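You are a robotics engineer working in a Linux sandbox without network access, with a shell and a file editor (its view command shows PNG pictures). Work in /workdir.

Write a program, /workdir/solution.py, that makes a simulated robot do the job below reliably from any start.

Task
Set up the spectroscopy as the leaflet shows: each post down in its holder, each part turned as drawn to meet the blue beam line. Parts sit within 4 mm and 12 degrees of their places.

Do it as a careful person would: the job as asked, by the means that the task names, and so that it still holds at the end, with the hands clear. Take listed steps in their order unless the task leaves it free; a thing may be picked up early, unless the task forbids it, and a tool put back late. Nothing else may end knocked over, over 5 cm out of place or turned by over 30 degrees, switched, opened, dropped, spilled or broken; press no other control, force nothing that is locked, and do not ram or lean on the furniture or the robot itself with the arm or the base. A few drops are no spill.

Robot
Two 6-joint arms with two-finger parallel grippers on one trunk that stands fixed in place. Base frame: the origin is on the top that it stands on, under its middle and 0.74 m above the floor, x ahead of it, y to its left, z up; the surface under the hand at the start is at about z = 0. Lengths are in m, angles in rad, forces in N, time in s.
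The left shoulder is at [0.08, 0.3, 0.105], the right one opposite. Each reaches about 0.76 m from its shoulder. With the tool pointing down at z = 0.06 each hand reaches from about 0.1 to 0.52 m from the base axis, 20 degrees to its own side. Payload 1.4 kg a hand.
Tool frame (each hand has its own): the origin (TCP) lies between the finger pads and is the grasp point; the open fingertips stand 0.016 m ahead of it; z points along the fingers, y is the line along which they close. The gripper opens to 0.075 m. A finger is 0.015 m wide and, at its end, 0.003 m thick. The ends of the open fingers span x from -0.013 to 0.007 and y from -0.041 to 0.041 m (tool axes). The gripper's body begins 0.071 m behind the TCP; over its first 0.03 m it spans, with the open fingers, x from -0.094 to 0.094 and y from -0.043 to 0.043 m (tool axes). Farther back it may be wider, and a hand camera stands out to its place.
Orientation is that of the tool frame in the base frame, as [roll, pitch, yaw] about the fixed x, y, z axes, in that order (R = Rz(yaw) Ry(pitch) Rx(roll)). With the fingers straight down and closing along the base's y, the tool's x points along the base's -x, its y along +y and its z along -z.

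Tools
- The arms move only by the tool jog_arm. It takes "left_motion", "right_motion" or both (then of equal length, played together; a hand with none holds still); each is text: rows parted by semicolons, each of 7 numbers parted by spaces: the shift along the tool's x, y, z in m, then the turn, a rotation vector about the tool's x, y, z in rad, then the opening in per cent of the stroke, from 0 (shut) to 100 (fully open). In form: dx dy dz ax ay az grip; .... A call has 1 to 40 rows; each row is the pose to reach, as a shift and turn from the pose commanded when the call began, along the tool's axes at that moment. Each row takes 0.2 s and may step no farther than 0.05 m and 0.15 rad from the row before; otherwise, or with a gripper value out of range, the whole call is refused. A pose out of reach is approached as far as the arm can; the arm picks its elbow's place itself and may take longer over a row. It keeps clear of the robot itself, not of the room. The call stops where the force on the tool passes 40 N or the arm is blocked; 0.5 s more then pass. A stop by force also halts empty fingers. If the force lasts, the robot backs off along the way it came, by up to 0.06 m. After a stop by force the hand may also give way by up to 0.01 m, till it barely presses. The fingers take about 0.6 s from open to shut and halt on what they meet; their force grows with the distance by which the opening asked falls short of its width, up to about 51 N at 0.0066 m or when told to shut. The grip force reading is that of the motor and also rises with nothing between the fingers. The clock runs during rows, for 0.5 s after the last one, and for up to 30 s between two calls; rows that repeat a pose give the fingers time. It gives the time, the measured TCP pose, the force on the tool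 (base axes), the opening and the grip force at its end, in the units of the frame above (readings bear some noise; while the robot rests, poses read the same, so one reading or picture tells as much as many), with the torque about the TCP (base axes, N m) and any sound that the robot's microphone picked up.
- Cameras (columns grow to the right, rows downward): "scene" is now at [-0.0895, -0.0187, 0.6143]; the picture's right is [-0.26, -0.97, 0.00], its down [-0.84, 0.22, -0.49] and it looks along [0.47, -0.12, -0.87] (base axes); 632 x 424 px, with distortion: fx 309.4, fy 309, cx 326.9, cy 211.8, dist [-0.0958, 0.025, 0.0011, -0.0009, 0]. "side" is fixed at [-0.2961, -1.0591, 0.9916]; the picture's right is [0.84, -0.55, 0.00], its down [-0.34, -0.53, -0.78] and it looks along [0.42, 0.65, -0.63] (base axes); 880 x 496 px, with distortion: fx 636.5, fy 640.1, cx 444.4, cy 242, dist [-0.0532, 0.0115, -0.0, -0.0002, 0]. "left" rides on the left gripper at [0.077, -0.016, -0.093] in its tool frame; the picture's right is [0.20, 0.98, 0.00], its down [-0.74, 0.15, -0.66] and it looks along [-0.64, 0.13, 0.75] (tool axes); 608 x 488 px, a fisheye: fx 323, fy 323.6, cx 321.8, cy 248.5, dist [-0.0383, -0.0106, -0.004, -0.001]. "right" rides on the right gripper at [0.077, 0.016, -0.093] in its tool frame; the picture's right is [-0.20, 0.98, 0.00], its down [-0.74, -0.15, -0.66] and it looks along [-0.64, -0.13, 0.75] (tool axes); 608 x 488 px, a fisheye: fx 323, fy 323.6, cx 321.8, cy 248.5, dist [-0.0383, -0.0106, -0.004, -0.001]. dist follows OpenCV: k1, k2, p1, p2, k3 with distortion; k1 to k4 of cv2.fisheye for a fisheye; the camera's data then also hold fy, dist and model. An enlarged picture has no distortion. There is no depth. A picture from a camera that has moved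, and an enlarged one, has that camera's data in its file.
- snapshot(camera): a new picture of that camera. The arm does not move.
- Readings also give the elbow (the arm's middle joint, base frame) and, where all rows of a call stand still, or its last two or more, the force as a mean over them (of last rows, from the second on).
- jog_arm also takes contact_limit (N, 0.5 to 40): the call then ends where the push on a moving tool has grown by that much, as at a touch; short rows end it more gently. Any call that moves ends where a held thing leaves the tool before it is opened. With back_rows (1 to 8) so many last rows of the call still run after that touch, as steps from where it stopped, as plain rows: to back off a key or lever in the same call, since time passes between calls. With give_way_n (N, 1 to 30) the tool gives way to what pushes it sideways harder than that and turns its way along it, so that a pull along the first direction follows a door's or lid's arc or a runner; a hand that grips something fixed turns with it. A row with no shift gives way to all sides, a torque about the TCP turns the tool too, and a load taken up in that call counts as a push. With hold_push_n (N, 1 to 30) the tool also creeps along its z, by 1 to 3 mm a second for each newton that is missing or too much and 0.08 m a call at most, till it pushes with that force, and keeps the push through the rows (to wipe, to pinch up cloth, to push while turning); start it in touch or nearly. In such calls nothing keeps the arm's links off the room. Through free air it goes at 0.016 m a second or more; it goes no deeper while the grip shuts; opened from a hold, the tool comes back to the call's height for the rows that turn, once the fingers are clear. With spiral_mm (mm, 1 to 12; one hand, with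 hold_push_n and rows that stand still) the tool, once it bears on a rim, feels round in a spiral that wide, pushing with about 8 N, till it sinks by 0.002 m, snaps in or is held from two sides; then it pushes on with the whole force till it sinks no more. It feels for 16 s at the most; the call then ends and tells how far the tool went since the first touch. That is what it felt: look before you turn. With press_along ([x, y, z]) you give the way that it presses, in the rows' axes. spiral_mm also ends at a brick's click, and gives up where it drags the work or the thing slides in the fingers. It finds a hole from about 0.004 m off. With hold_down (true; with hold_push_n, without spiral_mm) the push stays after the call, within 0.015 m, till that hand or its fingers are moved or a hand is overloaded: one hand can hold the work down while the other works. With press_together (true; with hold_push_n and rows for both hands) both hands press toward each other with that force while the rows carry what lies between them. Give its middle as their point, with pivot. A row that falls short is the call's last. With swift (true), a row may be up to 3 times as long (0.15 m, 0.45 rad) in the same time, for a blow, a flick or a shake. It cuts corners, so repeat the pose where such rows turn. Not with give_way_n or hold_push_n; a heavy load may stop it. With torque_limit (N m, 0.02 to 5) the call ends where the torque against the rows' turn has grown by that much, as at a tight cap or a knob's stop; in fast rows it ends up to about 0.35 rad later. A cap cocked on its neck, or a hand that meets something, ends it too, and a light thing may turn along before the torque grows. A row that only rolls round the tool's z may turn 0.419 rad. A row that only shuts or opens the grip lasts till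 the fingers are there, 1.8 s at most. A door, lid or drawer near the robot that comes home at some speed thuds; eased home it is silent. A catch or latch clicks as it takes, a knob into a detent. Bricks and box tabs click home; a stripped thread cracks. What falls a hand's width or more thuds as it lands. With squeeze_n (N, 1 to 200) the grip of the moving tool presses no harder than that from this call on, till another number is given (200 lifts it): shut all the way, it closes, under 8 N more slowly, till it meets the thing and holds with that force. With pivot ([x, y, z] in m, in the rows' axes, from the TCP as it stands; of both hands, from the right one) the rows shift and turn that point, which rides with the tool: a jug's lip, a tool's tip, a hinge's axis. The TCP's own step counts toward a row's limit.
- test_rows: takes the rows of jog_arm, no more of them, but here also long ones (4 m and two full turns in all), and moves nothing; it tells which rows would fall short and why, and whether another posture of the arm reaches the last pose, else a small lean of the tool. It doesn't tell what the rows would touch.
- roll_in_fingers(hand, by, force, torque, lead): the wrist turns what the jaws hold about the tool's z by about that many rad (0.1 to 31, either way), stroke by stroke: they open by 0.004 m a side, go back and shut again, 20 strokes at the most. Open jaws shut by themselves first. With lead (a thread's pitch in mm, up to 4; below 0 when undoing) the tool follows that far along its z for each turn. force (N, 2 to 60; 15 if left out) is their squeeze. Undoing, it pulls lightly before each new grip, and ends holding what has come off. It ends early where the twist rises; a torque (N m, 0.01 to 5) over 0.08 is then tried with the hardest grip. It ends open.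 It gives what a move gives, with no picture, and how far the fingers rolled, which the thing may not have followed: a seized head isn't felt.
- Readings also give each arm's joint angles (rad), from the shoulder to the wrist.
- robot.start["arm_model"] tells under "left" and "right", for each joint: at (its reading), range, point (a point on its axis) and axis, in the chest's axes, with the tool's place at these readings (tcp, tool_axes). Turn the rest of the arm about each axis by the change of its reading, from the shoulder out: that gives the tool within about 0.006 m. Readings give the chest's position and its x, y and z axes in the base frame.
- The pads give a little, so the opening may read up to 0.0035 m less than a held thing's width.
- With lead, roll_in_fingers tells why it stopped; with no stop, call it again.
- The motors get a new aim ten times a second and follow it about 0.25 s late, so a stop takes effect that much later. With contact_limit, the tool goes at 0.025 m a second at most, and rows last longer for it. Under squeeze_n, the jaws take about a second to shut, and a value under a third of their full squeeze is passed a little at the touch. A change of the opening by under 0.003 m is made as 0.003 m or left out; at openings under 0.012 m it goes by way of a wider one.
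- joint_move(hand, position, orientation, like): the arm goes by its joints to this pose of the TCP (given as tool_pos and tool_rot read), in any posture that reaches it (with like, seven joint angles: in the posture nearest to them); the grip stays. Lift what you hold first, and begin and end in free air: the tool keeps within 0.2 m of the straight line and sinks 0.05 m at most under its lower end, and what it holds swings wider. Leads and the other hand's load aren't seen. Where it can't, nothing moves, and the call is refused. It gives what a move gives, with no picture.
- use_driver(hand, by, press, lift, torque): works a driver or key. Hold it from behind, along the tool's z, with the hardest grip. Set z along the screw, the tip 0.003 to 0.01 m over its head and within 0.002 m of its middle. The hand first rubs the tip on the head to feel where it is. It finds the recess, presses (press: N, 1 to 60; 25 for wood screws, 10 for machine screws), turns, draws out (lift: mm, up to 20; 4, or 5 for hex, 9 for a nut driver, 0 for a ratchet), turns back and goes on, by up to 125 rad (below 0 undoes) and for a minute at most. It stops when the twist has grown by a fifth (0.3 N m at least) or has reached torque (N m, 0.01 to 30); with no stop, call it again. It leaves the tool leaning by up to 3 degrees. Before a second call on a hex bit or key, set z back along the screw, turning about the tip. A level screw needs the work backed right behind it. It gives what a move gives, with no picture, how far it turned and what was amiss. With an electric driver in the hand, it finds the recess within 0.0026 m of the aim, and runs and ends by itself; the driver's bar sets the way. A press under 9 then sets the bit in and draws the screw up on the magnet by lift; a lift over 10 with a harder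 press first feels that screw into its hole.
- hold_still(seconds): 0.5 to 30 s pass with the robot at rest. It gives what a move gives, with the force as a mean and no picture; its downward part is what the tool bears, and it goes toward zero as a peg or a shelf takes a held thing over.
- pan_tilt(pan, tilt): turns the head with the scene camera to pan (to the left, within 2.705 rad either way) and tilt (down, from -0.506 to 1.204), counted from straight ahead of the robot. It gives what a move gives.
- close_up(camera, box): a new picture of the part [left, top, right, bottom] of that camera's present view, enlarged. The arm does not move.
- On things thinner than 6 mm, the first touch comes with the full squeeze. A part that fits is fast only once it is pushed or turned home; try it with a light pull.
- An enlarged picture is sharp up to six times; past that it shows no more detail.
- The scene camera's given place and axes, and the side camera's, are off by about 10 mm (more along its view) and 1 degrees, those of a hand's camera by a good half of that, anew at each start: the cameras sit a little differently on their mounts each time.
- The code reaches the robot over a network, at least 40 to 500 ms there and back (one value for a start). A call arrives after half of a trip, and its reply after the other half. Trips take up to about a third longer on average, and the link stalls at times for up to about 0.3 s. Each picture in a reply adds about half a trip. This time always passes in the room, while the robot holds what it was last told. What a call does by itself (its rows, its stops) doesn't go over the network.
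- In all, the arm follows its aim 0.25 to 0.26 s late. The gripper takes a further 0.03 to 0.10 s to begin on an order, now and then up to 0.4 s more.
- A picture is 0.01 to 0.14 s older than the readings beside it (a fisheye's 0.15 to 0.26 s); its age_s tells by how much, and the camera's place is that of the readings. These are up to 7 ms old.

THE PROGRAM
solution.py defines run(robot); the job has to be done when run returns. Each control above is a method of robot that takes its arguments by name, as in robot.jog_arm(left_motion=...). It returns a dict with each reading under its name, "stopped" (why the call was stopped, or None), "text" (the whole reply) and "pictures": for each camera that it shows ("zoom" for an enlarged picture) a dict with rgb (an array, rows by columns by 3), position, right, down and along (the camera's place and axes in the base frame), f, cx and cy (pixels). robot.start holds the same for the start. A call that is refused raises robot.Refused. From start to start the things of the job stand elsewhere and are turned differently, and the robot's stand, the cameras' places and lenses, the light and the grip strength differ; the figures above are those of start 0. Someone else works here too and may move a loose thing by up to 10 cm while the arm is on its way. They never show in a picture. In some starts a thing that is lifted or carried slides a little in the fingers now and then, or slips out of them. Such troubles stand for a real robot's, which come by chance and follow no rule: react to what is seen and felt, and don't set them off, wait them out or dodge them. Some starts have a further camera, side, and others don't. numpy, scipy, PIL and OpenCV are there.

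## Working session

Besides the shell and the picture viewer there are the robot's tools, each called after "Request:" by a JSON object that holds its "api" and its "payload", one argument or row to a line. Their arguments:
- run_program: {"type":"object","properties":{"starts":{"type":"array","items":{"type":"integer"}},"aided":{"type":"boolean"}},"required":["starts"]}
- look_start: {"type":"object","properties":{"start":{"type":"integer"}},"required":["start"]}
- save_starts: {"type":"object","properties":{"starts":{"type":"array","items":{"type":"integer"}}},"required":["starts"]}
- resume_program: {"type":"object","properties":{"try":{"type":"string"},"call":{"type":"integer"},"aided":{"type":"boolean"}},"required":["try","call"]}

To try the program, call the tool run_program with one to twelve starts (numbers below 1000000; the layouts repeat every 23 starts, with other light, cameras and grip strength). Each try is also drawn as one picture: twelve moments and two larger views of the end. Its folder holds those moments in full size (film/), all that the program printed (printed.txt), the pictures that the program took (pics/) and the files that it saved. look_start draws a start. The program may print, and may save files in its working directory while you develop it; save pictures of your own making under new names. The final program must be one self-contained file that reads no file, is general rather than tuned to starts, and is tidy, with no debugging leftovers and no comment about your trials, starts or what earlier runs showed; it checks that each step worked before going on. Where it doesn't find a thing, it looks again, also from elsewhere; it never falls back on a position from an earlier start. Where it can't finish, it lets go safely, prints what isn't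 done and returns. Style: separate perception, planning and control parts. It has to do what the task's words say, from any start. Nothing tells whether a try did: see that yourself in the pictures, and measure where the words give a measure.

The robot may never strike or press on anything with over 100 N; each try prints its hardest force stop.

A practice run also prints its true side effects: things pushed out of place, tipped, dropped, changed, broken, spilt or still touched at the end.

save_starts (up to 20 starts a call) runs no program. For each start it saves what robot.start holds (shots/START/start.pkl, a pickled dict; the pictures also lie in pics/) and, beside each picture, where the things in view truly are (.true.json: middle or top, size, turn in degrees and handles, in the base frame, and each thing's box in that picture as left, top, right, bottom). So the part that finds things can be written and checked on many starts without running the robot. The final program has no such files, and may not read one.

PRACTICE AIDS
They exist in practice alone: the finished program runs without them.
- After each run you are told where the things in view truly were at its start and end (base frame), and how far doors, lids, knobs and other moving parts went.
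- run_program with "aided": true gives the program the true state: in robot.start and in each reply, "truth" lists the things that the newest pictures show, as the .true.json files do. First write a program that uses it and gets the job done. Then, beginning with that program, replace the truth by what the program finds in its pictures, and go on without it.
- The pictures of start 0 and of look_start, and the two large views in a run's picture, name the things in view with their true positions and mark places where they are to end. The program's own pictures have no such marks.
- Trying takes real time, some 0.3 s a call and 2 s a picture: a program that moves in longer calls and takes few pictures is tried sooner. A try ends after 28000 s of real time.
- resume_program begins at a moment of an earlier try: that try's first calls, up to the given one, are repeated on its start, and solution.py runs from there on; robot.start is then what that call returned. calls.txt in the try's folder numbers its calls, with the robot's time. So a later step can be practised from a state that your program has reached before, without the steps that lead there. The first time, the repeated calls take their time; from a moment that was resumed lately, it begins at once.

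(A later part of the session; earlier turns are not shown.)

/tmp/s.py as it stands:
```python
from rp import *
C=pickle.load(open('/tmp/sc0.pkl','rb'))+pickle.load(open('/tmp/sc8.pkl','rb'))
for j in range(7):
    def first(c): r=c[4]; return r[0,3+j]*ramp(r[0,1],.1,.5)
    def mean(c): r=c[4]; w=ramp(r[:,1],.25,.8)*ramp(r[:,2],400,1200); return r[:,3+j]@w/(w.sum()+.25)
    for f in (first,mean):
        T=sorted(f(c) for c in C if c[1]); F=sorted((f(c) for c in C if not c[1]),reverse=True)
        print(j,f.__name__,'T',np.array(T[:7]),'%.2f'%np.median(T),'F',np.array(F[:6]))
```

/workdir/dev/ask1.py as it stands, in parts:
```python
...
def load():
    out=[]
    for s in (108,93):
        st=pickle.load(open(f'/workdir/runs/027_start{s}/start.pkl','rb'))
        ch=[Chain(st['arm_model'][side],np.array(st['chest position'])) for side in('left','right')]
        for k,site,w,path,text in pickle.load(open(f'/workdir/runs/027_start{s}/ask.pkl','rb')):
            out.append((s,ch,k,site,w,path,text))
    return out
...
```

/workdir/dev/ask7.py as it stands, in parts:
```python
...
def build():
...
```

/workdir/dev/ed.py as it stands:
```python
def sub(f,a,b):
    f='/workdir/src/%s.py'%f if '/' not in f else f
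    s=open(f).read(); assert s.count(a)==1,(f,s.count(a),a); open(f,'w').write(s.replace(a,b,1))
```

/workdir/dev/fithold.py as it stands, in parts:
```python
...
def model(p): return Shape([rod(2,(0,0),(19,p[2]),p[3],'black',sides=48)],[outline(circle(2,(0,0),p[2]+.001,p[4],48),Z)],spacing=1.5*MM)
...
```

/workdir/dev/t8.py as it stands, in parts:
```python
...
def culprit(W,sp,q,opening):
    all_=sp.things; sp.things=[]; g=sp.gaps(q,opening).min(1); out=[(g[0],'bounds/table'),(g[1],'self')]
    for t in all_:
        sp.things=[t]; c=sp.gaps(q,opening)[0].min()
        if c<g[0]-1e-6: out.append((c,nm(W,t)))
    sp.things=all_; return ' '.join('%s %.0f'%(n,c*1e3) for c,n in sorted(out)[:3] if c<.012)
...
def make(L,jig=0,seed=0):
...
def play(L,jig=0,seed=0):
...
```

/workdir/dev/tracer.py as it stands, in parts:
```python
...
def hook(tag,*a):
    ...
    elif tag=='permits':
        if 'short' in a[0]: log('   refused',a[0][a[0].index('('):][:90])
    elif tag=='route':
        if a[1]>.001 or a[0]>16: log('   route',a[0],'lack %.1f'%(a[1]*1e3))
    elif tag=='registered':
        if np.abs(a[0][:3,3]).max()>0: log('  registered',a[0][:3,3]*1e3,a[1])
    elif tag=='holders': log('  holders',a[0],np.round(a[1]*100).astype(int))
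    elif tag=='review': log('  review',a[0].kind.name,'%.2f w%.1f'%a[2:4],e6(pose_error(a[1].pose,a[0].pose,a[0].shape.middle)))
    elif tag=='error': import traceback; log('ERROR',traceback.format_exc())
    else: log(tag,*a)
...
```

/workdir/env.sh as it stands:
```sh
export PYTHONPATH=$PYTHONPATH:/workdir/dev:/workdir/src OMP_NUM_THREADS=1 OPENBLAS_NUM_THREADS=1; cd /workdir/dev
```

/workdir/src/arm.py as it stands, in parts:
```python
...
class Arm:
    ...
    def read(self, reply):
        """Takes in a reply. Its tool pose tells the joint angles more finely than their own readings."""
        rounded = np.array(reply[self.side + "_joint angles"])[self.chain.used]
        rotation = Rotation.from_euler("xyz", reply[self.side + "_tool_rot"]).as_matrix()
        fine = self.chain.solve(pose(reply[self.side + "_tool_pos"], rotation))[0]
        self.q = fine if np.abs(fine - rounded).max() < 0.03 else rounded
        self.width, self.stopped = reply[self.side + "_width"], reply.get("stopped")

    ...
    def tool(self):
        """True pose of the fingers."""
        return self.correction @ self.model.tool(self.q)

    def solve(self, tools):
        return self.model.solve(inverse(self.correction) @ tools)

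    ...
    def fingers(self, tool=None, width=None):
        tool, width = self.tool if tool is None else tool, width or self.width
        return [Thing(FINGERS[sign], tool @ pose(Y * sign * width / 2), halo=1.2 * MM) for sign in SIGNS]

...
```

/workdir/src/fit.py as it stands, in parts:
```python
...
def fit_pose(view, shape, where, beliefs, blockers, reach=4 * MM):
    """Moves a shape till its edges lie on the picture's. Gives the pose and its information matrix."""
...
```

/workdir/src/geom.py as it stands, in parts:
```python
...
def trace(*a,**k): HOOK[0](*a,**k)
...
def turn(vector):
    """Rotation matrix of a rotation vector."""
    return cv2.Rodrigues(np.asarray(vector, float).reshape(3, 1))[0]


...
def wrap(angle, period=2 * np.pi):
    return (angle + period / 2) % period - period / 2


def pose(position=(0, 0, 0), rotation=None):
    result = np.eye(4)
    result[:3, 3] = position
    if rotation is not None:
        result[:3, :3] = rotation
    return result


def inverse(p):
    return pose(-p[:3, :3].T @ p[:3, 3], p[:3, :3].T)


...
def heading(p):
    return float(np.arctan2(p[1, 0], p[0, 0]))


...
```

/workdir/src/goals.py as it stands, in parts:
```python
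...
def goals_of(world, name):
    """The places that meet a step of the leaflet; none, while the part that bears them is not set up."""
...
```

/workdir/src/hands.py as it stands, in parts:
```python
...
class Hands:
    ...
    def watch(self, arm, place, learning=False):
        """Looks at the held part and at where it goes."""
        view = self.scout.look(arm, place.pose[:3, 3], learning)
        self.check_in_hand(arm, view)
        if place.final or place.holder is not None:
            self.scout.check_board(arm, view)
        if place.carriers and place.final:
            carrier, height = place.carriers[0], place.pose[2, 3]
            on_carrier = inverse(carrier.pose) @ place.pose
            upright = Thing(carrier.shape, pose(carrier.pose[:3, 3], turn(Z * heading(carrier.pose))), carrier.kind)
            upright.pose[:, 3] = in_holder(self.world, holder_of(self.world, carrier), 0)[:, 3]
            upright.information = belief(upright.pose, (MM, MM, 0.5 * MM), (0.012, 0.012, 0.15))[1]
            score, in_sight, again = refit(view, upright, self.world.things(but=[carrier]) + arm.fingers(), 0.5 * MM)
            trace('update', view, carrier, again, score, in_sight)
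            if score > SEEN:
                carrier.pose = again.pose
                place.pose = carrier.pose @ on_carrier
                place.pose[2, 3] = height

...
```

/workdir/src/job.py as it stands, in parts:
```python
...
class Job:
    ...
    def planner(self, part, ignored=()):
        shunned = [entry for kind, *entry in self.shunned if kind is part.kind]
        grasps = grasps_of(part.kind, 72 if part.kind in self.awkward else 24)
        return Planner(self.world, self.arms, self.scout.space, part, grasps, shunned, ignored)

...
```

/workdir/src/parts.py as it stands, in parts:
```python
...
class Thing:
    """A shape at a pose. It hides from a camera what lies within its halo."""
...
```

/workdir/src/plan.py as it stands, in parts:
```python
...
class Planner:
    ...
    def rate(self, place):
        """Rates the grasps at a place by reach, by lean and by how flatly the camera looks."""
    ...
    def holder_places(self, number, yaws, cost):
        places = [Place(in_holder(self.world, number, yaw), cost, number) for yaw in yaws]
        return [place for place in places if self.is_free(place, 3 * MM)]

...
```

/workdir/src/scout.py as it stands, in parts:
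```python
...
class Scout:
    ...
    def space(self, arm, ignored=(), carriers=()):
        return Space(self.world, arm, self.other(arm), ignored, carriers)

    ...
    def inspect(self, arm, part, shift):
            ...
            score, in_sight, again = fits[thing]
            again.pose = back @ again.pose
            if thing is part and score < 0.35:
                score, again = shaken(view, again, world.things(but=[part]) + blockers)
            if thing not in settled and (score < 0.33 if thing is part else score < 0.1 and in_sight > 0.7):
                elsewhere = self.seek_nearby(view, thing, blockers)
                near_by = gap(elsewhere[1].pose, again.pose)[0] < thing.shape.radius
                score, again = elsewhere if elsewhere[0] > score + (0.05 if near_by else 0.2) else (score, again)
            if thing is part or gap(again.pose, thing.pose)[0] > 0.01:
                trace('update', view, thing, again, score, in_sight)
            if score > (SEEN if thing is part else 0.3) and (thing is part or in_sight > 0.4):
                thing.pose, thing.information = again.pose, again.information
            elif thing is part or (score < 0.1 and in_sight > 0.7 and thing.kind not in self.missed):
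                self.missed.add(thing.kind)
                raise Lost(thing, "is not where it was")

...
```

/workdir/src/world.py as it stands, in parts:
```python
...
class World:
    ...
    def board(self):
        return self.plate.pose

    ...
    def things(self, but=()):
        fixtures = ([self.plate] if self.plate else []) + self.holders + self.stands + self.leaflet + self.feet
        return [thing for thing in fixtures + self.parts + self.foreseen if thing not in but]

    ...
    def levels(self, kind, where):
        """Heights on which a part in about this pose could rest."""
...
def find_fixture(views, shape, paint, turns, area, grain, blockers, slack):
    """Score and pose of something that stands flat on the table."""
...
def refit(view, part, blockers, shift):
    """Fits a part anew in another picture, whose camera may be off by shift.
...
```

```bash
cd /workdir; . ./env.sh; cat > build.py <<'EOF'
"""python build.py [out]: joins /workdir/src into one self-contained file and checks it"""
import ast,re,sys,collections,builtins
ORDER='geom kin shape parts body view fit search world calib arm space plan goals scout hands job'.split()
HEAD='''"""Sets up the spectroscopy of the leaflet on the breadboard.

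Perception fits models of the board and of the parts to the pictures of the head and the hands. Planning chains
grasps and free paths that take each part to its place. Control carries these out, steering by the hand's camera
and by touch, and looks at the outcome of each step before the next one begins.
"""
from functools import cached_property, lru_cache

import cv2
import numpy as np
from scipy.optimize import least_squares
from scipy.spatial import ConvexHull, cKDTree
from scipy.spatial.transform import Rotation
'''
parts=[open('/workdir/src/%s.py'%m).read().split('#--\n',1)[1].strip('\n') for m in ORDER]
text=HEAD+'\n\n'+'\n\n\n'.join(parts)+'\n'
text='\n'.join(l for l in text.split('\n') if not l.strip().startswith('trace('))
out=sys.argv[1] if len(sys.argv)>1 else '/workdir/built.py'
open(out,'w').write(text); tree=ast.parse(text); lines=text.split('\n')
print(len(lines),'lines'); assert 'trace' not in text and 'HOOK' not in text
for n,l in enumerate(lines,1):
    if len(l)>120: print('long',n,len(l),l.strip()[:60])
loads=collections.Counter()
for n in ast.walk(tree):
    if isinstance(n,ast.Name) and isinstance(n.ctx,ast.Load): loads[n.id]+=1
    if isinstance(n,ast.Attribute) and isinstance(n.ctx,ast.Load): loads['.'+n.attr]+=1
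    if isinstance(n,ast.Constant) and isinstance(n.value,str): loads['.'+n.value]+=1
tops=collections.Counter()
for n in tree.body:
    names=[n.name] if isinstance(n,(ast.FunctionDef,ast.ClassDef)) else [x.id for t in n.targets for x in ast.walk(t) if isinstance(x,ast.Name)] if isinstance(n,ast.Assign) else [(a.asname or a.name) for a in n.names] if isinstance(n,(ast.Import,ast.ImportFrom)) else []
    for x in names:
        tops[x]+=1
        if not loads[x] and x!='run': print('unused',x)
        if tops[x]>1: print('defined twice',x)
for n in ast.walk(tree):
    if isinstance(n,ast.ClassDef):
        for f in n.body:
            if isinstance(f,ast.FunctionDef) and not f.name.startswith('__') and not loads['.'+f.name]: print('unused method',n.name,f.name)
    if isinstance(n,ast.Attribute) and isinstance(n.ctx,ast.Store) and not loads['.'+n.attr]: print('unused attribute',n.attr)
def check(f,outer):
    args={a.arg for a in ast.walk(f) if isinstance(a,ast.arg)}
    stored={x.id for x in ast.walk(f) if isinstance(x,ast.Name) and isinstance(x.ctx,ast.Store)}|{x.name for x in ast.walk(f) if isinstance(x,(ast.FunctionDef,ast.ExceptHandler)) and x is not f and x.name}
    used={x.id for x in ast.walk(f) if isinstance(x,ast.Name) and isinstance(x.ctx,ast.Load)}
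    for x in sorted((stored|args)-used-{'_','self'}): print('unused local',f.name,x)
    for x in sorted(used-stored-args-set(tops)-set(dir(builtins))): print('UNDEFINED',f.name,x)
for n in tree.body:
    for f in [n] if isinstance(n,ast.FunctionDef) else n.body if isinstance(n,ast.ClassDef) else []:
        if isinstance(f,ast.FunctionDef): check(f,None)
EOF
python build.py; cat /tmp/t8a.txt /tmp/t8b.txt
```

```text
L 0 seed 0 transfers 16 8s  mirr crad cube mirr* mirr mirr* mirr* mirr dete* dete cube cell iris wave coll jack
L 11 seed 0 transfers 15 7s  mirr crad cube mirr* mirr mirr* mirr dete cube cell iris wave coll* coll jack
L 12 seed 0 transfers 18 6s  mirr* mirr crad cube mirr* mirr* mirr dete* dete cube cell mirr* mirr* mirr iris wave coll jack
L 13 seed 0 transfers 17 6s  mirr* mirr crad cube mirr* mirr* mirr mirr* mirr* mirr dete cube cell iris wave coll jackTraceback (most recent call last):
  File "/workdir/dev/build.py", line 22, in <module>
    open(out,'w').write(text); tree=ast.parse(text); lines=text.split('\n')
                                    ~~~~~~~~~^^^^^^
    return compile(source, filename, mode, flags,
                   _feature_version=feature_version, optimize=optimize)
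  File "<unknown>", line 2505
    if score > (SEEN if thing is part else 0.3) and (thing is part or in_sight > 0.4):
    ^^
IndentationError: expected an indented block after 'if' statement on line 2504
```

```bash
cd /workdir; . ./env.sh; cat > e6.py <<'EOF'
from ed import sub
sub('scout','''            if thing is part or gap(again.pose, thing.pose)[0] > 0.01:
                trace('update', view, thing, again, score, in_sight)
''','''            trace('update' if thing is part or gap(again.pose, thing.pose)[0] > 0.01 else 'skip', view, thing, again, score, in_sight)
''')
sub('/workdir/dev/tracer.py',"    elif tag=='error':","    elif tag=='skip': pass\n    elif tag=='error':")
EOF
python e6.py; python build.py; sleep 45; cat /tmp/t8a.txt /tmp/t8b.txt
```

```text
2949 lines
long 1225 121 score, where = find_fixture(views, LEAFLET, None, turns, ((0
long 1251 121 for start in [p for level, p in starts if np.abs(np.subtract
long 1335 124 again.pose, again.information = fit_pose(view, part.shape, p
long 1822 123 height, backed = random.uniform(0.02, 0.2), model.solve(mode
long 1926 124 for closing, along in ((s * axis, turn(axis * 2 * np.pi * k 
unused local open_maps _version
unused local credit again
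unused local watch in_sight
L 0 seed 0 transfers 16 8s  mirr crad cube mirr* mirr mirr* mirr* mirr dete* dete cube cell iris wave coll jack
L 1 seed 0 transfers 17 14s  mirr* mirr crad cube mirr* mirr dete cube* cube cell mirr* mirr* mirr iris wave coll jack
L 2 seed 0 transfers 15 5s  mirr crad cube mirr* mirr dete cube cell mirr* mirr* mirr iris wave coll jack
L 3 seed 0 transfers 17 13s  mirr* mirr crad cube mirr* mirr* mirr dete cube cell mirr* mirr* mirr iris wave coll jack
L 4 seed 0 transfers 16 3s  mirr crad cube mirr* mirr mirr* mirr dete* dete cube cell iris wave coll jack* jack
L 5 seed 0 transfers 17 6s  mirr* mirr crad cube mirr* mirr* mirr mirr* mirr* mirr dete cube cell iris wave coll jack
L 6 seed 0 transfers 19 6s  cube* mirr* mirr crad* crad cube* cube mirr* mirr mirr* mirr* mirr dete cube cell iris wave coll jack
L 7 seed 0 transfers 17 5s  mirr* mirr crad* crad cube mirr* mirr mirr* mirr dete cube cell iris wave coll jack* jack
L 8 seed 0 transfers 16 6s  mirr crad cube mirr* mirr mirr* mirr* mirr dete* dete cube cell iris wave coll jack
L 9 seed 0 transfers 17 6s  mirr* mirr crad* crad cube mirr* mirr mirr* mirr* mirr dete cube cell iris wave coll jack
L 11 seed 0 transfers 15 7s  mirr crad cube mirr* mirr mirr* mirr dete cube cell iris wave coll* coll jack
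L 12 seed 0 transfers 18 6s  mirr* mirr crad cube mirr* mirr* mirr dete* dete cube cell mirr* mirr* mirr iris wave coll jack
L 13 seed 0 transfers 17 6s  mirr* mirr crad cube mirr* mirr* mirr mirr* mirr* mirr dete cube cell iris wave coll jack
L 14 seed 0 transfers 18 18s  mirr* mirr* mirr crad cube mirr* mirr* mirr dete cube cell mirr* mirr* mirr iris wave coll jack
L 15 seed 0 transfers 18 22s  mirr* mirr* mirr crad cube mirr* mirr* mirr dete cube* cube cell mirr* mirr iris wave coll jack
```

```bash
cd /workdir; . ./env.sh; for n in 1225 1251 1335 1822 1926; do sed -n "$((n-1)),$((n+2))p" ../built.py; echo ---; done; grep -n "_version" -B3 -A8 ../src/*.py | head -40; grep -n "def credit" -A32 ../src/world.py; sleep 30; cat /tmp/t8a.txt /tmp/t8b.txt | cut -c1-150
```

```text
    turns = [turn(Z * angle) for angle in np.arange(-0.3, 0.31, 0.05)]
    score, where = find_fixture(views, LEAFLET, None, turns, ((0.47, 0.7), (-0.55, 0.55)), 9 * MM, [robot_balls], 2 * MM)
    world.leaflet = [Thing(LEAFLET, flattened(where))] if score > 0.1 else []
    world.area = area_round(where[:3, 3], 0.62, world.area) if world.leaflet else world.area
---
    starts = [(level, shifted(where, ray * (level - lowest(shape, where)) / ray[2])) for level in LEVELS]
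    for start in [p for level, p in starts if np.abs(np.subtract(world.levels(kind, p), level)).min() < 1e-4] or [where]:
        fit = fit_pose(view, shape, start, [belief(start, (0.01, 0.01, 1.5 * MM), (0.02, 0.02, 0.3))], blockers)
        fits.append((rated(fit[0]), *fit))
---
    again = Thing(part.shape, part.pose, part.kind)
    again.pose, again.information = fit_pose(view, part.shape, part.pose, [expected], blockers, max(2 * shift + MM, 4 * MM))
    return *likeness(view, part.shape, again.pose, blockers), again

---
            for q in (start, goal):
                height, backed = random.uniform(0.02, 0.2), model.solve(model.tool(q) @ pose(-Z * random.uniform(0, 0.07)))
                ends.append([backed[0]] * int(backed[1] > 0.03 and k % 3 == 0))
                q = ends[-1][0] if ends[-1] else q
---
        first = unit(np.cross(axis, X if abs(axis[0]) < 0.9 else Y))
        for closing, along in ((s * axis, turn(axis * 2 * np.pi * k / count) @ first) for s in SIGNS for k in range(count)):
            axes = np.c_[np.cross(closing, along), closing, along]
            for pad, surcharge in PAD_POINTS[:2 + is_flat(point, axis, width, along)]:
---
../src/view.py-126-
../src/view.py-127-
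../src/view.py-128-@lru_cache(maxsize=3)
../src/view.py:129:def open_maps(view, factor, _version):
../src/view.py-130-    """The coarse maps with a border, and blank where the view is left out."""
../src/view.py-131-    return np.pad(coarse_maps(view, factor) * (shrunk(view.open, factor) > 127), ((0, 0), (1, 1), (1, 1)))
../src/view.py-132-
../src/view.py-133-
../src/view.py-134-def sample(image, pixels):
../src/view.py-135-    """Bilinear values of an image at pixels (..., 2)."""
../src/view.py-136-    flat = np.asarray(pixels, np.float32).reshape(-1, 2)
../src/view.py-137-    grid = np.zeros(((len(flat) // 512 + 1) * 512, 2), np.float32)
287:def credit(world, part, standpoints, shift=3 * MM):
288-    """How well the standpoints with the best sight of a part bear it out, how many they count for, and the
289-    part as they show it together.
290-
291-    A standpoint is a list of views from one place, with what blocks their sight."""
292-    sights = []
293-    for views, blockers in standpoints:
294-        number = best_views(views, part.centre[None], part.shape.radius)[0]
295-        if number >= 0 and views[number].scale(part.centre) > 550:
296-            view, blockers = views[number], world.things(but=[part]) + blockers
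297-            open_share = 1 - hidden(view, apply(part.pose, part.shape.hull_points[::4]), blockers).mean()
298-            sights.append((open_share * view.scale(part.centre), view, blockers))
299-    total, weights, telling = 0.0, 0.0, []
300-    for _, view, blockers in sorted(sights, key=lambda sight: -sight[0])[:5]:
301-        score, in_sight, again = refit(view, part, blockers, shift)
302-        weight = ramp(in_sight, 0.25, 0.8) * ramp(view.scale(part.centre), 400, 1200)
303-        total, weights = total + weight * score, weights + weight
304-        telling += [(weight * score, view, blockers)] * bool(view is not part.seen_in and weight * score > 0.2)
305-    for _, view, blockers in sorted(telling, key=lambda sight: sight[0]):
306-        part = refit(view, part, blockers, shift)[2]
307-    return total / (weights + 0.25), weights, part
308-
309-
310-def find_missing(world, searched, standpoints, thoroughness, area):
311-    """Adds the missing parts that one view shows beyond doubt, or that several agree on.
312-
313-    Gives the scored finds that remain in doubt."""
314-    doubtful = []
315-    for views, blockers in searched:
316-        for kind, count in missing_kinds(world):
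317-            finds = search_parts(world, views, kind, count, blockers, area, thoroughness)[:count + 2]
318-            for score, part in (find for find in finds if count and find[0] > 0.13):
319-                share, weight, again = credit(world, part, standpoints)
L 0 seed 0 transfers 16 8s  mirr crad cube mirr* mirr mirr* mirr* mirr dete* dete cube cell iris wave coll jack
L 1 seed 0 transfers 17 14s  mirr* mirr crad cube mirr* mirr dete cube* cube cell mirr* mirr* mirr iris wave coll jack
L 2 seed 0 transfers 15 5s  mirr crad cube mirr* mirr dete cube cell mirr* mirr* mirr iris wave coll jack
L 3 seed 0 transfers 17 13s  mirr* mirr crad cube mirr* mirr* mirr dete cube cell mirr* mirr* mirr iris wave coll jack
L 4 seed 0 transfers 16 3s  mirr crad cube mirr* mirr mirr* mirr dete* dete cube cell iris wave coll jack* jack
L 5 seed 0 transfers 17 6s  mirr* mirr crad cube mirr* mirr* mirr mirr* mirr* mirr dete cube cell iris wave coll jack
L 6 seed 0 transfers 19 6s  cube* mirr* mirr crad* crad cube* cube mirr* mirr mirr* mirr* mirr dete cube cell iris wave coll jack
L 7 seed 0 transfers 17 5s  mirr* mirr crad* crad cube mirr* mirr mirr* mirr dete cube cell iris wave coll jack* jack
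L 8 seed 0 transfers 16 6s  mirr crad cube mirr* mirr mirr* mirr* mirr dete* dete cube cell iris wave coll jack
L 9 seed 0 transfers 17 6s  mirr* mirr crad* crad cube mirr* mirr mirr* mirr* mirr dete cube cell iris wave coll jack
L 10 seed 0 transfers 18 14s  mirr* mirr crad cube mirr* mirr mirr* mirr* mirr dete cube* cube cell iris wave coll* coll jack
L 11 seed 0 transfers 15 7s  mirr crad cube mirr* mirr mirr* mirr dete cube cell iris wave coll* coll jack
L 12 seed 0 transfers 18 6s  mirr* mirr crad cube mirr* mirr* mirr dete* dete cube cell mirr* mirr* mirr iris wave coll jack
L 13 seed 0 transfers 17 6s  mirr* mirr crad cube mirr* mirr* mirr mirr* mirr* mirr dete cube cell iris wave coll jack
L 14 seed 0 transfers 18 18s  mirr* mirr* mirr crad cube mirr* mirr* mirr dete cube cell mirr* mirr* mirr iris wave coll jack
L 15 seed 0 transfers 18 22s  mirr* mirr* mirr crad cube mirr* mirr* mirr dete cube* cube cell mirr* mirr iris wave coll jack
```

```bash
cd /workdir; . ./env.sh; cat > e7.py <<'EOF'
from ed import sub
sub('world','''    score, where = find_fixture(views, LEAFLET, None, turns, ((0.47, 0.7), (-0.55, 0.55)), 9 * MM, [robot_balls], 2 * MM)
''','''    back_of_table = (0.47, 0.7), (-0.55, 0.55)
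    score, where = find_fixture(views, LEAFLET, None, turns, back_of_table, 9 * MM, [robot_balls], 2 * MM)
''')
sub('world','''    for start in [p for level, p in starts if np.abs(np.subtract(world.levels(kind, p), level)).min() < 1e-4] or [where]:
''','''    starts = [start for level, start in starts if np.abs(np.subtract(world.levels(kind, start), level)).min() < 1e-4]
    for start in starts or [where]:
''')
sub('world','''    again = Thing(part.shape, part.pose, part.kind)
    again.pose, again.information = fit_pose(view, part.shape, part.pose, [expected], blockers, max(2 * shift + MM, 4 * MM))
''','''    again, reach = Thing(part.shape, part.pose, part.kind), max(2 * shift + MM, 4 * MM)
    again.pose, again.information = fit_pose(view, part.shape, part.pose, [expected], blockers, reach)
''')
sub('world','''        score, in_sight, again = refit(view, part, blockers, shift)
        weight''','''        score, in_sight, _ = refit(view, part, blockers, shift)
        weight''')
sub('space','''                height, backed = random.uniform(0.02, 0.2), model.solve(model.tool(q) @ pose(-Z * random.uniform(0, 0.07)))
''','''                height, back = random.uniform(0.02, 0.2), random.uniform(0, 0.07)
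                backed = model.solve(model.tool(q) @ pose(-Z * back))
''')
sub('plan','''        for closing, along in ((s * axis, turn(axis * 2 * np.pi * k / count) @ first) for s in SIGNS for k in range(count)):
''','''        directions = [turn(axis * 2 * np.pi * k / count) @ first for k in range(count)]
        for closing, along in ((sign * axis, direction) for sign in SIGNS for direction in directions):
''')
sub('hands','''            score, in_sight, again = refit(view, upright, self.world.things(but=[carrier]) + arm.fingers(), 0.5 * MM)
            trace('update', view, carrier, again, score, in_sight)
''','''            score, _, again = refit(view, upright, self.world.things(but=[carrier]) + arm.fingers(), 0.5 * MM)
            trace('update', view, carrier, again, score, _)
''')
EOF
python e7.py; python build.py; sleep 60; cat /tmp/t8b.txt | cut -c1-150; ps aux | grep t8 | head
```

```text
2953 lines
unused local open_maps _version
L 11 seed 0 transfers 15 7s  mirr crad cube mirr* mirr mirr* mirr dete cube cell iris wave coll* coll jack
L 12 seed 0 transfers 18 6s  mirr* mirr crad cube mirr* mirr* mirr dete* dete cube cell mirr* mirr* mirr iris wave coll jack
L 13 seed 0 transfers 17 6s  mirr* mirr crad cube mirr* mirr* mirr mirr* mirr* mirr dete cube cell iris wave coll jack
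L 14 seed 0 transfers 18 18s  mirr* mirr* mirr crad cube mirr* mirr* mirr dete cube cell mirr* mirr* mirr iris wave coll jack
L 15 seed 0 transfers 18 22s  mirr* mirr* mirr crad cube mirr* mirr* mirr dete cube* cube cell mirr* mirr iris wave coll jack
L 16 seed 0 transfers 18 68s UNDONE ['collimator'] cell* mirr* mirr crad cube mirr* mirr dete* dete cube cell mirr* mirr iris jack* jack wave* wave
L 17 seed 0 transfers 18 7s  mirr* mirr crad cube mirr* mirr mirr* mirr* mirr dete cube cell iris wave* wave coll* coll jack
L 18 seed 0 transfers 19 6s  mirr crad* crad cube mirr* mirr* mirr mirr* mirr* mirr dete* dete cube cell iris wave coll jack* jack
L 19 seed 0 transfers 16 4s  mirr crad cube mirr* mirr dete cube cell mirr* mirr* mirr iris wave coll jack* jack
L 20 seed 0 transfers 18 4s  mirr* mirr crad mirr* mirr cube* cube mirr* mirr dete cube cell iris* iris wave coll* coll jack
L 21 seed 0 transfers 16 7s  mirr crad cube mirr* mirr* mirr dete cube cell mirr* mirr* mirr iris wave coll jack
L 22 seed 0 transfers 17 7s  mirr* mirr crad cube mirr* mirr dete* dete cube cell mirr* mirr* mirr iris wave coll jack
agent    15380  0.0  0.0   4320  2684 ?        S    13:41   0:00 grep t8
```

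```bash
cd /workdir; . ./env.sh; (JIG=9 WHY=1 PL=1 timeout 500 python t8.py 16 | cut -c1-200 | tail -40) & (JIG=3 SEED="1 2 3" timeout 500 python t8.py 16 | cut -c1-200 > /tmp/x.txt); wait; cat /tmp/x.txt; cat ../src/space.py
```

```text
   PLAN detector 3.0 L~ w36/52 lean 15/15 goal
   PLAN cube 4.4 R w20/36 lean 14/15 goal
   PLAN cell 4.1 R w25/41 lean 15/15 goal
   PLAN front mirror 21.8 L w40/56 lean 30/30 table, R w50/66 lean 45/45 goal
   PLAN front mirror 13.7 R w50/66 lean 45/45 goal
   PLAN iris 17.6 R w10/26 lean 45/45 goal
   PLAN waveplate 46.9 L w12/20 lean 15/15 table, L w15/31 lean 45/45 goal
   PLAN waveplate 46.2 L w12/20 lean 15/15 table, L w15/31 lean 40/40 goal
   PLAN collimator inf 
   PLAN collimator inf 
   PLAN jacket 12.2 R w53/69 lean 28/30 table, R w35/51 lean 15/15 goal
   PLAN jacket 4.0 R w35/51 lean 15/15 goal
   PLAN waveplate 46.2 L w12/20 lean 15/15 table, L w15/31 lean 40/40 goal
   PLAN waveplate 10.5 L w15/31 lean 40/40 goal
   PLAN collimator inf 
   PLAN collimator inf 
   PLAN collimator inf 
   PLAN collimator inf 
   PLAN collimator inf 
   PLAN collimator inf 
   PLAN collimator inf 
   PLAN collimator inf 
   PLAN collimator inf 
   PLAN collimator inf 
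   PLAN collimator inf 
   PLAN collimator inf 
   PLAN collimator inf 
   PLAN collimator inf 
   PLAN collimator inf 
   PLAN collimator inf 
   PLAN collimator inf 
   PLAN collimator inf 
   PLAN collimator inf 
   PLAN collimator inf 
    collimator [430.64 544.21  46.01] -87.0 [-0.  0.  1.]
       left 34 [ 0.87  0.04 -0.5 ] m [0.62 0.57 0.62] c [11. 12. 11.] mirror 11
       left 34 [ 0.87  0.04 -0.5 ] m [0.62 0.57 0.62] c [11. 12. 11.] mirror 11
       left 34 [ 0.87  0.04 -0.5 ] m [0.63 0.58 0.63] c [11. 12. 11.] mirror 11
     goal
       left 12 [-0.01 -0.87 -0.5 ] m [0.28 0.08 0.14] c [-0.  3. -1.] mirror -1 holder 4
L 16 seed 1 transfers 19 15s  cell* mirr* mirr crad cube mirr* mirr dete* dete cube cell mirr* mirr iris* iris coll jack* jack wave
L 16 seed 2 transfers 19 23s  cell* mirr* mirr crad cube mirr* mirr dete* dete cube cell mirr* mirr iris wave jack* jack coll* coll
L 16 seed 3 transfers 20 12s  cell* wave* mirr* mirr crad cube mirr* mirr dete* dete cube cell mirr* mirr iris* iris wave coll jack* jack
from arm import *
#--
# ======================================================================
# Planning, part 1: free space and paths
# ======================================================================

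PARK = np.array([0, -0.8, 1.85, 0.55, 1.57, -1.3])
ROOMY = 25 * MM
ABOVE_ALL = 0.13
# So high may the furniture beyond the table's ends be.
NEIGHBOUR_HEIGHT = 0.125


def borne(gaps):
    """Gaps to what bears a part count for more, as they are well known and a touch does no harm."""
    return 3 * gaps + 2 * MM


class Space:
    """What one arm has to keep clear of, with the other arm parked."""

    def __init__(self, world, arm, other, ignored=(), carriers=()):
        self.arm, self.carriers = arm, carriers
        self.things = world.things(but=[*ignored, arm.held, *world.feet])
        feet = [FOOT_BALLS + (*one.chain.base, 0) for one in (arm, other)]
        self.own_foot, self.others = feet[0], np.r_[POLE_BALLS, feet[1], other.balls(PARK)]
        places = np.array([thing.centre for thing in world.parts + world.stands] + [(0.52, 0, 0)])
        self.ends = np.array(world.ends) + (-0.02, 0.02)
        self.low = np.array([-0.45, min(-0.52, places[:, 1].min() - 0.19)])
        self.high = np.array([max(0.66, places[:, 0].max() + 0.07), max(0.52, places[:, 1].max() + 0.19)])

    def room(self, balls):
        """Clearance, up to ROOMY, of each set of balls (sets, balls, 4)."""
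        centres, radii = balls[..., :3].reshape(-1, 3), balls[..., 3].ravel()
        room = np.minimum(centres[:, :2] - self.low, self.high - centres[:, :2]).min(1) + ROOMY / 2
        beside = np.minimum(centres[:, 1] - self.ends[0], self.ends[1] - centres[:, 1])
        room = np.minimum(room, np.maximum(beside, centres[:, 2] - NEIGHBOUR_HEIGHT))
        room = np.minimum(np.minimum(room - radii, borne(centres[:, 2] - radii)), ROOMY)
        squares, low, high = (centres ** 2).sum(1), centres.min(0) - radii.max(), centres.max(0) + radii.max()
        for thing in self.things:
            centre, reach = thing.centre, thing.shape.radius + ROOMY
            if np.all((centre + reach > low) & (centre - reach < high)):
                near = np.flatnonzero(squares - 2 * centres @ centre + centre @ centre < (reach + radii) ** 2)
                gaps = thing.shape.distances(apply(inverse(thing.pose), centres[near])) - radii[near]
                room[near] = np.minimum(room[near], borne(gaps) if thing in self.carriers else gaps)
        return room.reshape(balls.shape[:2]).min(1)

    def gaps(self, q, opening, load=None):
        """At joint angles (n, 6): the gaps to things, to the robot itself and to the table's top.

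        A load is given as points in the tool frame."""
        arm = self.arm
        balls, guard = hand_balls(opening, arm.model.sign), guard_balls(opening, arm.model.sign)
        if load is not None:
            load = np.c_[load, np.full(len(load), 1.5 * MM)]
            balls, guard = np.r_[balls, load], np.r_[guard, load[:18]]
        hand, links = moved_balls(arm.correction @ arm.model.tool(q), balls), arm_balls(arm.chain, q)
        guard = moved_balls(arm.chain.forward(q), guard)
        own = [ball_gaps(np.concatenate([guard, links], 1), self.others), ball_gaps(guard, self.own_foot),
               ball_gaps(guard, links[:, :8])]
        return np.array([np.minimum(self.room(hand), self.room(links)), np.min(own, axis=0),
                         (hand[..., 2] - hand[..., 3]).min(1)])

    def clearance(self, q, opening, load=None):
        return self.gaps(q, opening, load)[:2].min(0)

    def raised(self, q, height):
        """Joint angles with the arm swung up at the shoulder."""
        reach = np.linalg.norm((self.arm.chain.forward(q)[:3, 3] - self.arm.chain.base)[:2])
        return q - np.eye(6)[1] * height / max(reach, 0.25)

    def hoisted(self, q, height, outward=0.0):
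        """Joint angles with the wrist higher, the hand leaning no more than it has to."""
        chain, tool = self.arm.chain, self.arm.chain.forward(q)
        shift = Z * height + outward * unit((tool[:3, 3] - chain.base) * (1, 1, 0))
        return np.clip(chain.solve(shifted(tool, shift))[0], chain.limits[:, 0] + 0.06, chain.limits[:, 1] - 0.06)

    def detours(self, start, goal, random):
        """Lists of joint angles to go by, the short and plain ones first."""
        heights = (0, 0.05), (0.05, 0), (0.05, 0.05), (0.04, 0.1), (0.1, 0.04), (0.1, 0.1), (0.15, 0.15), (0.22, 0.22)
        plain = [[]] + [[lift(start, a), lift(goal, b)] for lift in (self.raised, self.hoisted) for a, b in heights]
        yield from sorted(plain, key=lambda vias: np.abs(np.diff([start, *vias, goal], axis=0)).max(1).sum())
        limits, model = self.arm.chain.limits, self.arm.model
        for k in range(160):
            ends = []
            for q in (start, goal):
                height, back = random.uniform(0.02, 0.2), random.uniform(0, 0.07)
                backed = model.solve(model.tool(q) @ pose(-Z * back))
                ends.append([backed[0]] * int(backed[1] > 0.03 and k % 3 == 0))
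                q = ends[-1][0] if ends[-1] else q
                ends[-1].append(self.hoisted(q, height, random.normal() * 0.05) if random.random() < 0.6
                                else self.raised(q, height))
            middle = ((ends[0][-1] + ends[1][-1]) / 2 if k % 2 else PARK) + random.normal(size=6) * 0.35
            yield ends[0] + [np.clip(middle, limits[:, 0] + 0.1, limits[:, 1] - 0.1)] * (k % 4 != 0) + ends[1][::-1]

    def route(self, goal, random):
        """Corners of a free path to the given joint angles, above all loose parts except near its ends."""
        arm = self.arm
        load = None if arm.held is None else apply(arm.hold, arm.held.shape.hull_points)
        opening, ends = max(arm.opening, arm.width), np.array([arm.aim, goal])
        end_gaps, end_places = self.gaps(ends, opening, load), arm.model.tool(ends)[:, None, :3, 3]
        best, best_lack = None, np.inf
        for number, vias in enumerate(self.detours(*ends, random)):
            corners = np.array([arm.aim, *vias, goal])
            path = np.concatenate([np.linspace(a, b, int(np.abs(b - a).max() / 0.04) + 4)
                                   for a, b in zip(corners, corners[1:])])
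            tools = arm.model.tool(path)
            margins = arm.model.solve(tools)[1]
            if margins.min() < min(0.04, *margins[[0, -1]]) - 0.005:
                continue
            away = tools[:, :3, 3] - end_places
            far, aside = np.linalg.norm(away, axis=2), np.linalg.norm(away[..., :2], axis=2)
            wanted = (end_gaps[..., None] - MM + np.array([0.15 * far, 0.15 * far, 0.9 * aside - 0.01])).min(1)
            lacks = np.minimum(wanted, [[18 * MM], [30 * MM], [ABOVE_ALL]]) - self.gaps(path, opening, load)
            lack = (lacks.max(1) * (1, 0.5, 0.12)).max()
            if lack < best_lack and (lack > 10 * MM or arm.permits(path)):
                best, best_lack = corners[1:], lack
            if best_lack <= (0.5 * MM if number < 16 else 4 * MM):
                break
        trace('route', number, best_lack)
        if best_lack > 10 * MM:
            raise Barred("there is no free path")
        return best

    def viewpoints(self, target, distances, count, random):
        """Joint angles, far apart, from which the hand's camera sees a point of the table."""
        arm, size = self.arm, 6000
        chain, offset = arm.chain, target - arm.chain.base
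        q = random.uniform((-0.8, -0.7, 0.5, 1.9, 0.95, -1.9), (0.8, 1.1, 2.4, 3.4, 2.2, 1.9), (size, 6))
        q[:, 0] += chain.sense * np.arctan2(offset[1], max(offset[0], 0.1))
        q[:, 3] -= q[:, 1] + q[:, 2]
        tools = arm.model.tool(q)
        cameras = tools @ arm.model.camera
        sight = target - cameras[:, :3, 3]
        distance, local = np.linalg.norm(sight, axis=1), (unit(sight)[:, None] @ cameras[:, :3, :3])[:, 0]
        cost = (np.linalg.norm(local - (0, -0.2, 0.98), axis=1) * 2 + unit(sight)[:, 2]
                + 8 * np.abs(distance - np.clip(distance, *distances)))
        cost[arm.model.solve(tools)[1] < 0.1] = np.inf
        order = np.argsort(cost)[:600]
        order = order[np.all(self.gaps(q[order], STROKE).T > (20 * MM, 35 * MM, ABOVE_ALL + 0.02), axis=1)][:60]
        chosen = list(order[:1])
        while 0 < len(chosen) < min(count, len(order)):
            apart = np.linalg.norm((q[order, None] - q[chosen]) * (2, 1.5, 1.5, 1.5, 1.5, 0.5), axis=2).min(1)
            chosen.append(order[np.argmax(apart - cost[order])])
        return list(q[chosen])


def ball_gaps(balls, others):
    """Least gap between each set of balls (sets, n, 4) and other balls, one set of them or one for each."""
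    a, b = balls[..., :3], others[..., :3]
    squares = (a * a).sum(-1)[..., None] + (b * b).sum(-1)[..., None, :] - 2 * a @ np.swapaxes(b, -1, -2)
    return (np.sqrt(np.abs(squares)) - balls[:, :, None, 3] - others[..., None, :, 3]).min((1, 2))
```

```bash
cd /workdir; . ./env.sh; cat ../src/goals.py; sed -n 1,197p ../src/parts.py | grep -n "STEPS\|STAGES\|HOLDERS" ; grep -n "^STEPS" -A22 ../src/parts.py; cat > t9.py <<'EOF'
from t8 import *
J=play(16,9,0); W=J.world
print(W.board[:3,3],np.degrees(heading(W.board)))
p=[p for p in W.parts if p.kind.name=='collimator'][0]
P=J.planner(p); g=goals_of(W,'collimator'); print([x.pose[:3,3] for x in g])
def full(r):
    for s in (0,1):
        while (~r.checked[s]&np.isfinite(r.costs[0,s])).any(): P.check(r,s,np.argsort(r.costs[0,s]))
    return r
r=P.rate(g[0]); print('reach',np.isfinite(r.costs).sum(2)); full(r); print('room',np.isfinite(r.costs).sum(2), r.costs.min(2))
s=full(P.start); print('start',np.isfinite(s.costs).sum(2), s.costs.min(2))
yaw=heading(inverse(W.board)@g[0].pose)
for pl in P.holder_places(g[0].holder,[yaw+k*np.pi/6 for k in range(12)],0):
    r=full(P.rate(pl)); print(round(np.degrees(wrap(heading(pl.pose)-heading(g[0].pose)))),np.isfinite(r.costs).sum(2).ravel(), r.costs.min(2).ravel().round(1))
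pickle.dump(dict(board=W.board,parts=[(p.kind.name,p.pose) for p in W.parts]),open('/tmp/l16.pkl','wb'))
EOF
timeout 550 python t9.py
```

```text
from plan import *
#--
# ======================================================================
# Planning, part 3: what the leaflet asks for
# ======================================================================

def nearest_twin(part, wanted):
    """Among the poses that look the same as a part's, the one nearest to a wanted pose."""
    where = min((part.pose @ twin for twin in part.kind.symmetries), key=lambda p: gap(p, wanted)[1])
    if part.kind.name == "cell":
        roll = turn_vector(inverse(where) @ wanted)[0]
        where = where @ turned_about(np.eye(4), part.shape.middle, turn(X * roll))
    return where


def misfit(part, goal):
    """How far a part is from a goal, as a share of what is aimed at, which is well inside the task's limits."""
    error = pose_error(nearest_twin(part, goal), goal, part.shape.middle)
    return max(np.linalg.norm(error[:2]) / (3 * MM), error[2] / (3 * MM), -error[2] / (6 * MM),
               np.linalg.norm(error[3:]) / 0.1)


def goals_of(world, name):
    """The places that meet a step of the leaflet; none, while the part that bears them is not set up."""
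    kind, seat, degrees = STEPS[name]
    if kind.has_post:
        number = int(np.argmin(np.linalg.norm(HOLDERS - np.array(seat) * MM, axis=1)))
        return [Place(in_holder(world, number, np.radians(degrees)) @ twin, holder=number, final=True)
                for twin in kind.symmetries]
    carriers = [part_of(world, other, 2.0) for other in seat[1:]]
    if not all(carriers):
        return []
    period = 2 * np.pi / carriers[0].kind.fold
    drawn = heading(world.board) + np.radians(degrees) - heading(carriers[0].pose)
    where = carriers[0].pose @ pose(Z * seat[0] * MM, turn(Z * period * round(drawn / period)))
    where[2, 3] = HOLDER_FLOOR + seat[0] * MM
    return [Place(where @ twin, carriers=carriers, final=True) for twin in kind.symmetries]


def part_of(world, name, tolerance):
    """The part that meets a step of the leaflet, or None."""
    return next((part for goal in goals_of(world, name)[:1] for part in world.parts
                 if part.kind is STEPS[name][0] and not part.held and misfit(part, goal.pose) < tolerance), None)
160:STEPS = {name: (KINDS["mirror" if "mirror" in name else name], seat, degrees) for name, seat, degrees in (
166:STAGES = [list(STEPS)[first:first + 4] for first in range(0, len(STEPS), 4)]
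167:HOLDERS = np.array([seat for kind, seat, _ in STEPS.values() if kind.has_post]) * MM
171:BOARD = Shape(PLATE.pieces + [rod(2, seat / MM, (20.7, 55.7), 12, "black", sides=12) for seat in HOLDERS],
160:STEPS = {name: (KINDS["mirror" if "mirror" in name else name], seat, degrees) for name, seat, degrees in (
161-    ("end mirror", (-128, 72), -90), ("cradle", (-42, 72), 0), ("cube table", (42, 72), 0),
162-    ("back mirror", (121, 88), 135), ("front mirror", (121, -88), 45), ("detector", (42, 0), 0),
163-    ("cube", (65, "cube table"), 0), ("cell", (63.1, "cradle"), 0),
164-    ("iris", (38, -72), 90), ("waveplate", (-38, -72), 90), ("collimator", (-115, -72), -90),
165-    ("jacket", (61.4, "cradle", "cell"), 0))}
166-STAGES = [list(STEPS)[first:first + 4] for first in range(0, len(STEPS), 4)]
167-HOLDERS = np.array([seat for kind, seat, _ in STEPS.values() if kind.has_post]) * MM
168-
169-PLATE = Shape([block((-150, 150), (-112.5, 112.5), (8, 20.7), "grey")], spacing=8 * MM)
170-HOLDER = Shape([rod(2, (0, 0), (20.7, 55.7), 12, "black")], spacing=4 * MM)
171-BOARD = Shape(PLATE.pieces + [rod(2, seat / MM, (20.7, 55.7), 12, "black", sides=12) for seat in HOLDERS],
172-              spacing=5 * MM)
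173-STANDS = [Shape([block((-x, x), (-y, y), (0, 26), "black")], spacing=6 * MM) for x, y in ((68, 103), (66, 60))]
174-CELL_REST = Shape([block((-28, 28), (-19, 19), (0, 4.4), "black")] + vees((19, 28), 4.4, "black"))
175-STANDS.append(CELL_REST)
176-IN_STAND, ON_CELL_REST = 4 * MM, 7.3 * MM
177-LOADED_CELL_REST = Shape(CELL_REST.pieces + [(corners + Z * ON_CELL_REST, paint)
178-                                             for corners, paint in KINDS["cell"].shape.pieces])
179-LEAN = turn(Y * np.radians(28))
180-LEAFLET = Shape([solid([LEAN @ (x, y, z) for x in (0, 2) for y in (-210, 210) for z in (1, 302)], "grey")],
181-                [outline([LEAN @ corner for corner in ((0, -y, 7), (0, y, 7), (0, y, z), (0, -y, z))], LEAN @ -X)
182-                 for y, z in ((202, 140), (67.5, 271))], spacing=12 * MM)
L 16 seed 0 transfers 18 76s UNDONE ['collimator'] cell* mirr* mirr crad cube mirr* mirr dete* dete cube cell mirr* mirr iris jack* jack wave* wave
[0.25 0.16 0.  ] 179.0913948267415
[array([0.37, 0.23, 0.03])]
reach [[123  30]
 [119  23]]
room [[0 0]
 [0 0]] [[inf inf]
 [inf inf]]
start [[62  0]
 [62  0]] [[1.98  inf]
 [1.98  inf]]
0 [0 0 0 0] [inf inf inf inf]
30 [37  2 37  0] [ 6.6 12.8  6.6  inf]
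60 [0 0 0 0] [inf inf inf inf]
90 [0 0 0 0] [inf inf inf inf]
120 [29  2 29  0] [ 7.3 10.8  7.3  inf]
150 [0 6 0 0] [inf 6.8 inf inf]
-180 [0 0 0 0] [inf inf inf inf]
-150 [37  2 37  0] [ 6.6 12.8  6.6  inf]
-120 [0 0 0 0] [inf inf inf inf]
-90 [0 0 0 0] [inf inf inf inf]
-60 [29  2 29  0] [ 7.3 10.8  7.3  inf]
-30 [0 6 0 0] [inf 6.8 inf inf]
```

```bash
cd /workdir; . ./env.sh; cat > t9.py <<'EOF'
from t8 import *
J=make(16,9,0); W=J.world; d=pickle.load(open('/tmp/l16.pkl','rb'))
for p,(k,w) in zip(W.parts,d['parts']): assert p.kind.name==k; p.pose=w
p=[p for p in W.parts if p.kind.name=='collimator'][0]
print([(t.centre*1e3).round() for t in W.stands+W.leaflet]); print([(t.kind.name,(t.centre*1e3).round()) for t in W.parts])
P=J.planner(p); g=goals_of(W,'collimator')[0]; r=P.rate(g); a=J.arms[0]; sp=J.scout.space(a,[p])
print(p.kind.grips)
for n in np.flatnonzero(np.isfinite(r.costs[0,0]))[::3]:
    G=P.grasps[n]; T=g.pose@G.tool; print(int(G.width*1e3),T[:3,2].round(2),T[:3,1].round(2),culprit(W,sp,r.q[:,0,n].astype(float),G.width+.008))
EOF
timeout 550 python t9.py; sed -n 1,158p ../src/parts.py | grep -n -i "collim" -A12 | head -60
```

```text
[array([353., 459.,  13.]), array([406., -92.,  13.]), array([ 289., -104.,    7.]), array([583., 175., 133.])]
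[('mirror', array([133., 252.,  74.])), ('detector', array([212., 158.,  78.])), ('collimator', array([431., 544.,  46.])), ('jacket', array([295.,  88., 103.])), ('iris', array([217., 233.,  76.])), ('cube', array([211.,  89., 101.])), ('mirror', array([384.,  86.,  74.])), ('mirror', array([130.,  72.,  74.])), ('cell', array([295.,  88., 102.])), ('cradle', array([295.,  88.,  61.])), ('waveplate', array([293., 232.,  74.])), ('cube table', array([211.,  89.,  61.]))]
[(array([0.  , 0.  , 0.08]), array([1., 0., 0.]), 0.034, 0), (array([-0.01,  0.  ,  0.09]), array([0., 1., 0.]), 0.011800000000000001, 0.8), (array([0.01, 0.  , 0.09]), array([0., 1., 0.]), 0.011800000000000001, 0.8), (array([0.  , 0.  , 0.04]), array([1., 0., 0.]), 0.0127, 2.5), (array([0.  , 0.  , 0.04]), array([0.97, 0.26, 0.  ]), 0.0127, 2.5), (array([0.  , 0.  , 0.04]), array([0.87, 0.5 , 0.  ]), 0.0127, 2.5), (array([0.  , 0.  , 0.04]), array([0.71, 0.71, 0.  ]), 0.0127, 2.5), (array([0.  , 0.  , 0.04]), array([0.5 , 0.87, 0.  ]), 0.0127, 2.5), (array([0.  , 0.  , 0.04]), array([0.26, 0.97, 0.  ]), 0.0127, 2.5), (array([0.  , 0.  , 0.04]), array([0., 1., 0.]), 0.0127, 2.5), (array([0.  , 0.  , 0.04]), array([-0.26,  0.97,  0.  ]), 0.0127, 2.5), (array([0.  , 0.  , 0.04]), array([-0.5 ,  0.87,  0.  ]), 0.0127, 2.5), (array([0.  , 0.  , 0.04]), array([-0.71,  0.71,  0.  ]), 0.0127, 2.5), (array([0.  , 0.  , 0.04]), array([-0.87,  0.5 ,  0.  ]), 0.0127, 2.5), (array([0.  , 0.  , 0.04]), array([-0.97,  0.26,  0.  ]), 0.0127, 2.5)]
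34 [ 0.97 -0.02 -0.26] [0.02 1.   0.  ] iris -13 holder -10 mirror -7
34 [ 0.87 -0.01 -0.5 ] [0.02 1.   0.  ] iris -18 mirror -6
34 [ 0.71 -0.01 -0.71] [0.02 1.   0.  ] iris -7 mirror -6
34 [ 0.5  -0.01 -0.87] [0.02 1.   0.  ] mirror -5
34 [ 0.26 -0.   -0.97] [0.02 1.   0.  ] mirror -5
11 [-0.   -0.26 -0.97] [ 1.   -0.02  0.  ] mirror -7
11 [-0.01 -0.5  -0.87] [ 1.   -0.02  0.  ] mirror -5
11 [ 0.  0. -1.] [-1.    0.02  0.  ] mirror -6
11 [-0.   -0.26 -0.97] [-1.    0.02  0.  ] mirror -3
11 [-0.01 -0.71 -0.71] [-1.    0.02  0.  ] mirror -3
11 [-0.01 -0.5  -0.87] [ 1.   -0.02  0.  ] mirror -4
11 [-0.   -0.26 -0.97] [-1.    0.02  0.  ] mirror -2
11 [-0.01 -0.5  -0.87] [-1.    0.02  0.  ] mirror -2
12 [-0.01 -0.71 -0.71] [-1.    0.02  0.  ] mirror -4 holder 5
44:def collimator_shape():
45-    return Shape([post(58), block((-17, 17), (-5.9, 5.9), (58, 92), "blue", 1.1),
46-                  rod(1, (0, 75), (-14, 15.9), 6.1, "steel", sides=16),
47-                  rod(1, (0, 75), (-24.2, -14), 4.6, "green", sides=16)])
48-
49-
50-def waveplate_shape():
51-    return Shape([post(52), block((-8, 8), (-6, 6), (52, 55), "black"), rod(1, (0, 75), (-6, 6), 21, "gold", sides=32),
52-                  rod(1, (0, 75), (-7.5, 7.5), 18.25, "gold")],
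53-                 [outline(circle(1, (0, 75), 7.5 * s, 9), s * Y) for s in SIGNS])
54-
55-
56-def iris_shape():
--
141:        Kind("collimator", collimator_shape(), "blue", 1,
142-             [((0, 0, 80), X, 34, 0)] + [((13 * s, 0, 86), Y, 11.8, 0.8) for s in SIGNS] + by_post),
143-        Kind("cube", cube_shape(), None, 2, cube_grips, 15, has_post=False),
144-        Kind("cell", cell_shape(), "gold", 2, cell_grips, 12, has_post=False),
145-        Kind("jacket", jacket_shape(), "orange", 2, jacket_grips, 20, has_post=False)]
146-    return {kind.name: kind for kind in kinds}
147-
148-
149-KINDS = make_kinds()
150-# The turns of the cube about its middle that put its line on each diagonal of each face.
151-CUBE_TURNS = [turned_about(np.eye(4), 10 * MM * Z, turn(face * np.pi / 2) @ turn(Z * diagonal * np.pi / 2))
152-              for face in (0 * X, X, -X, Y, -Y, 2 * X) for diagonal in (0, 1)]
153-
```

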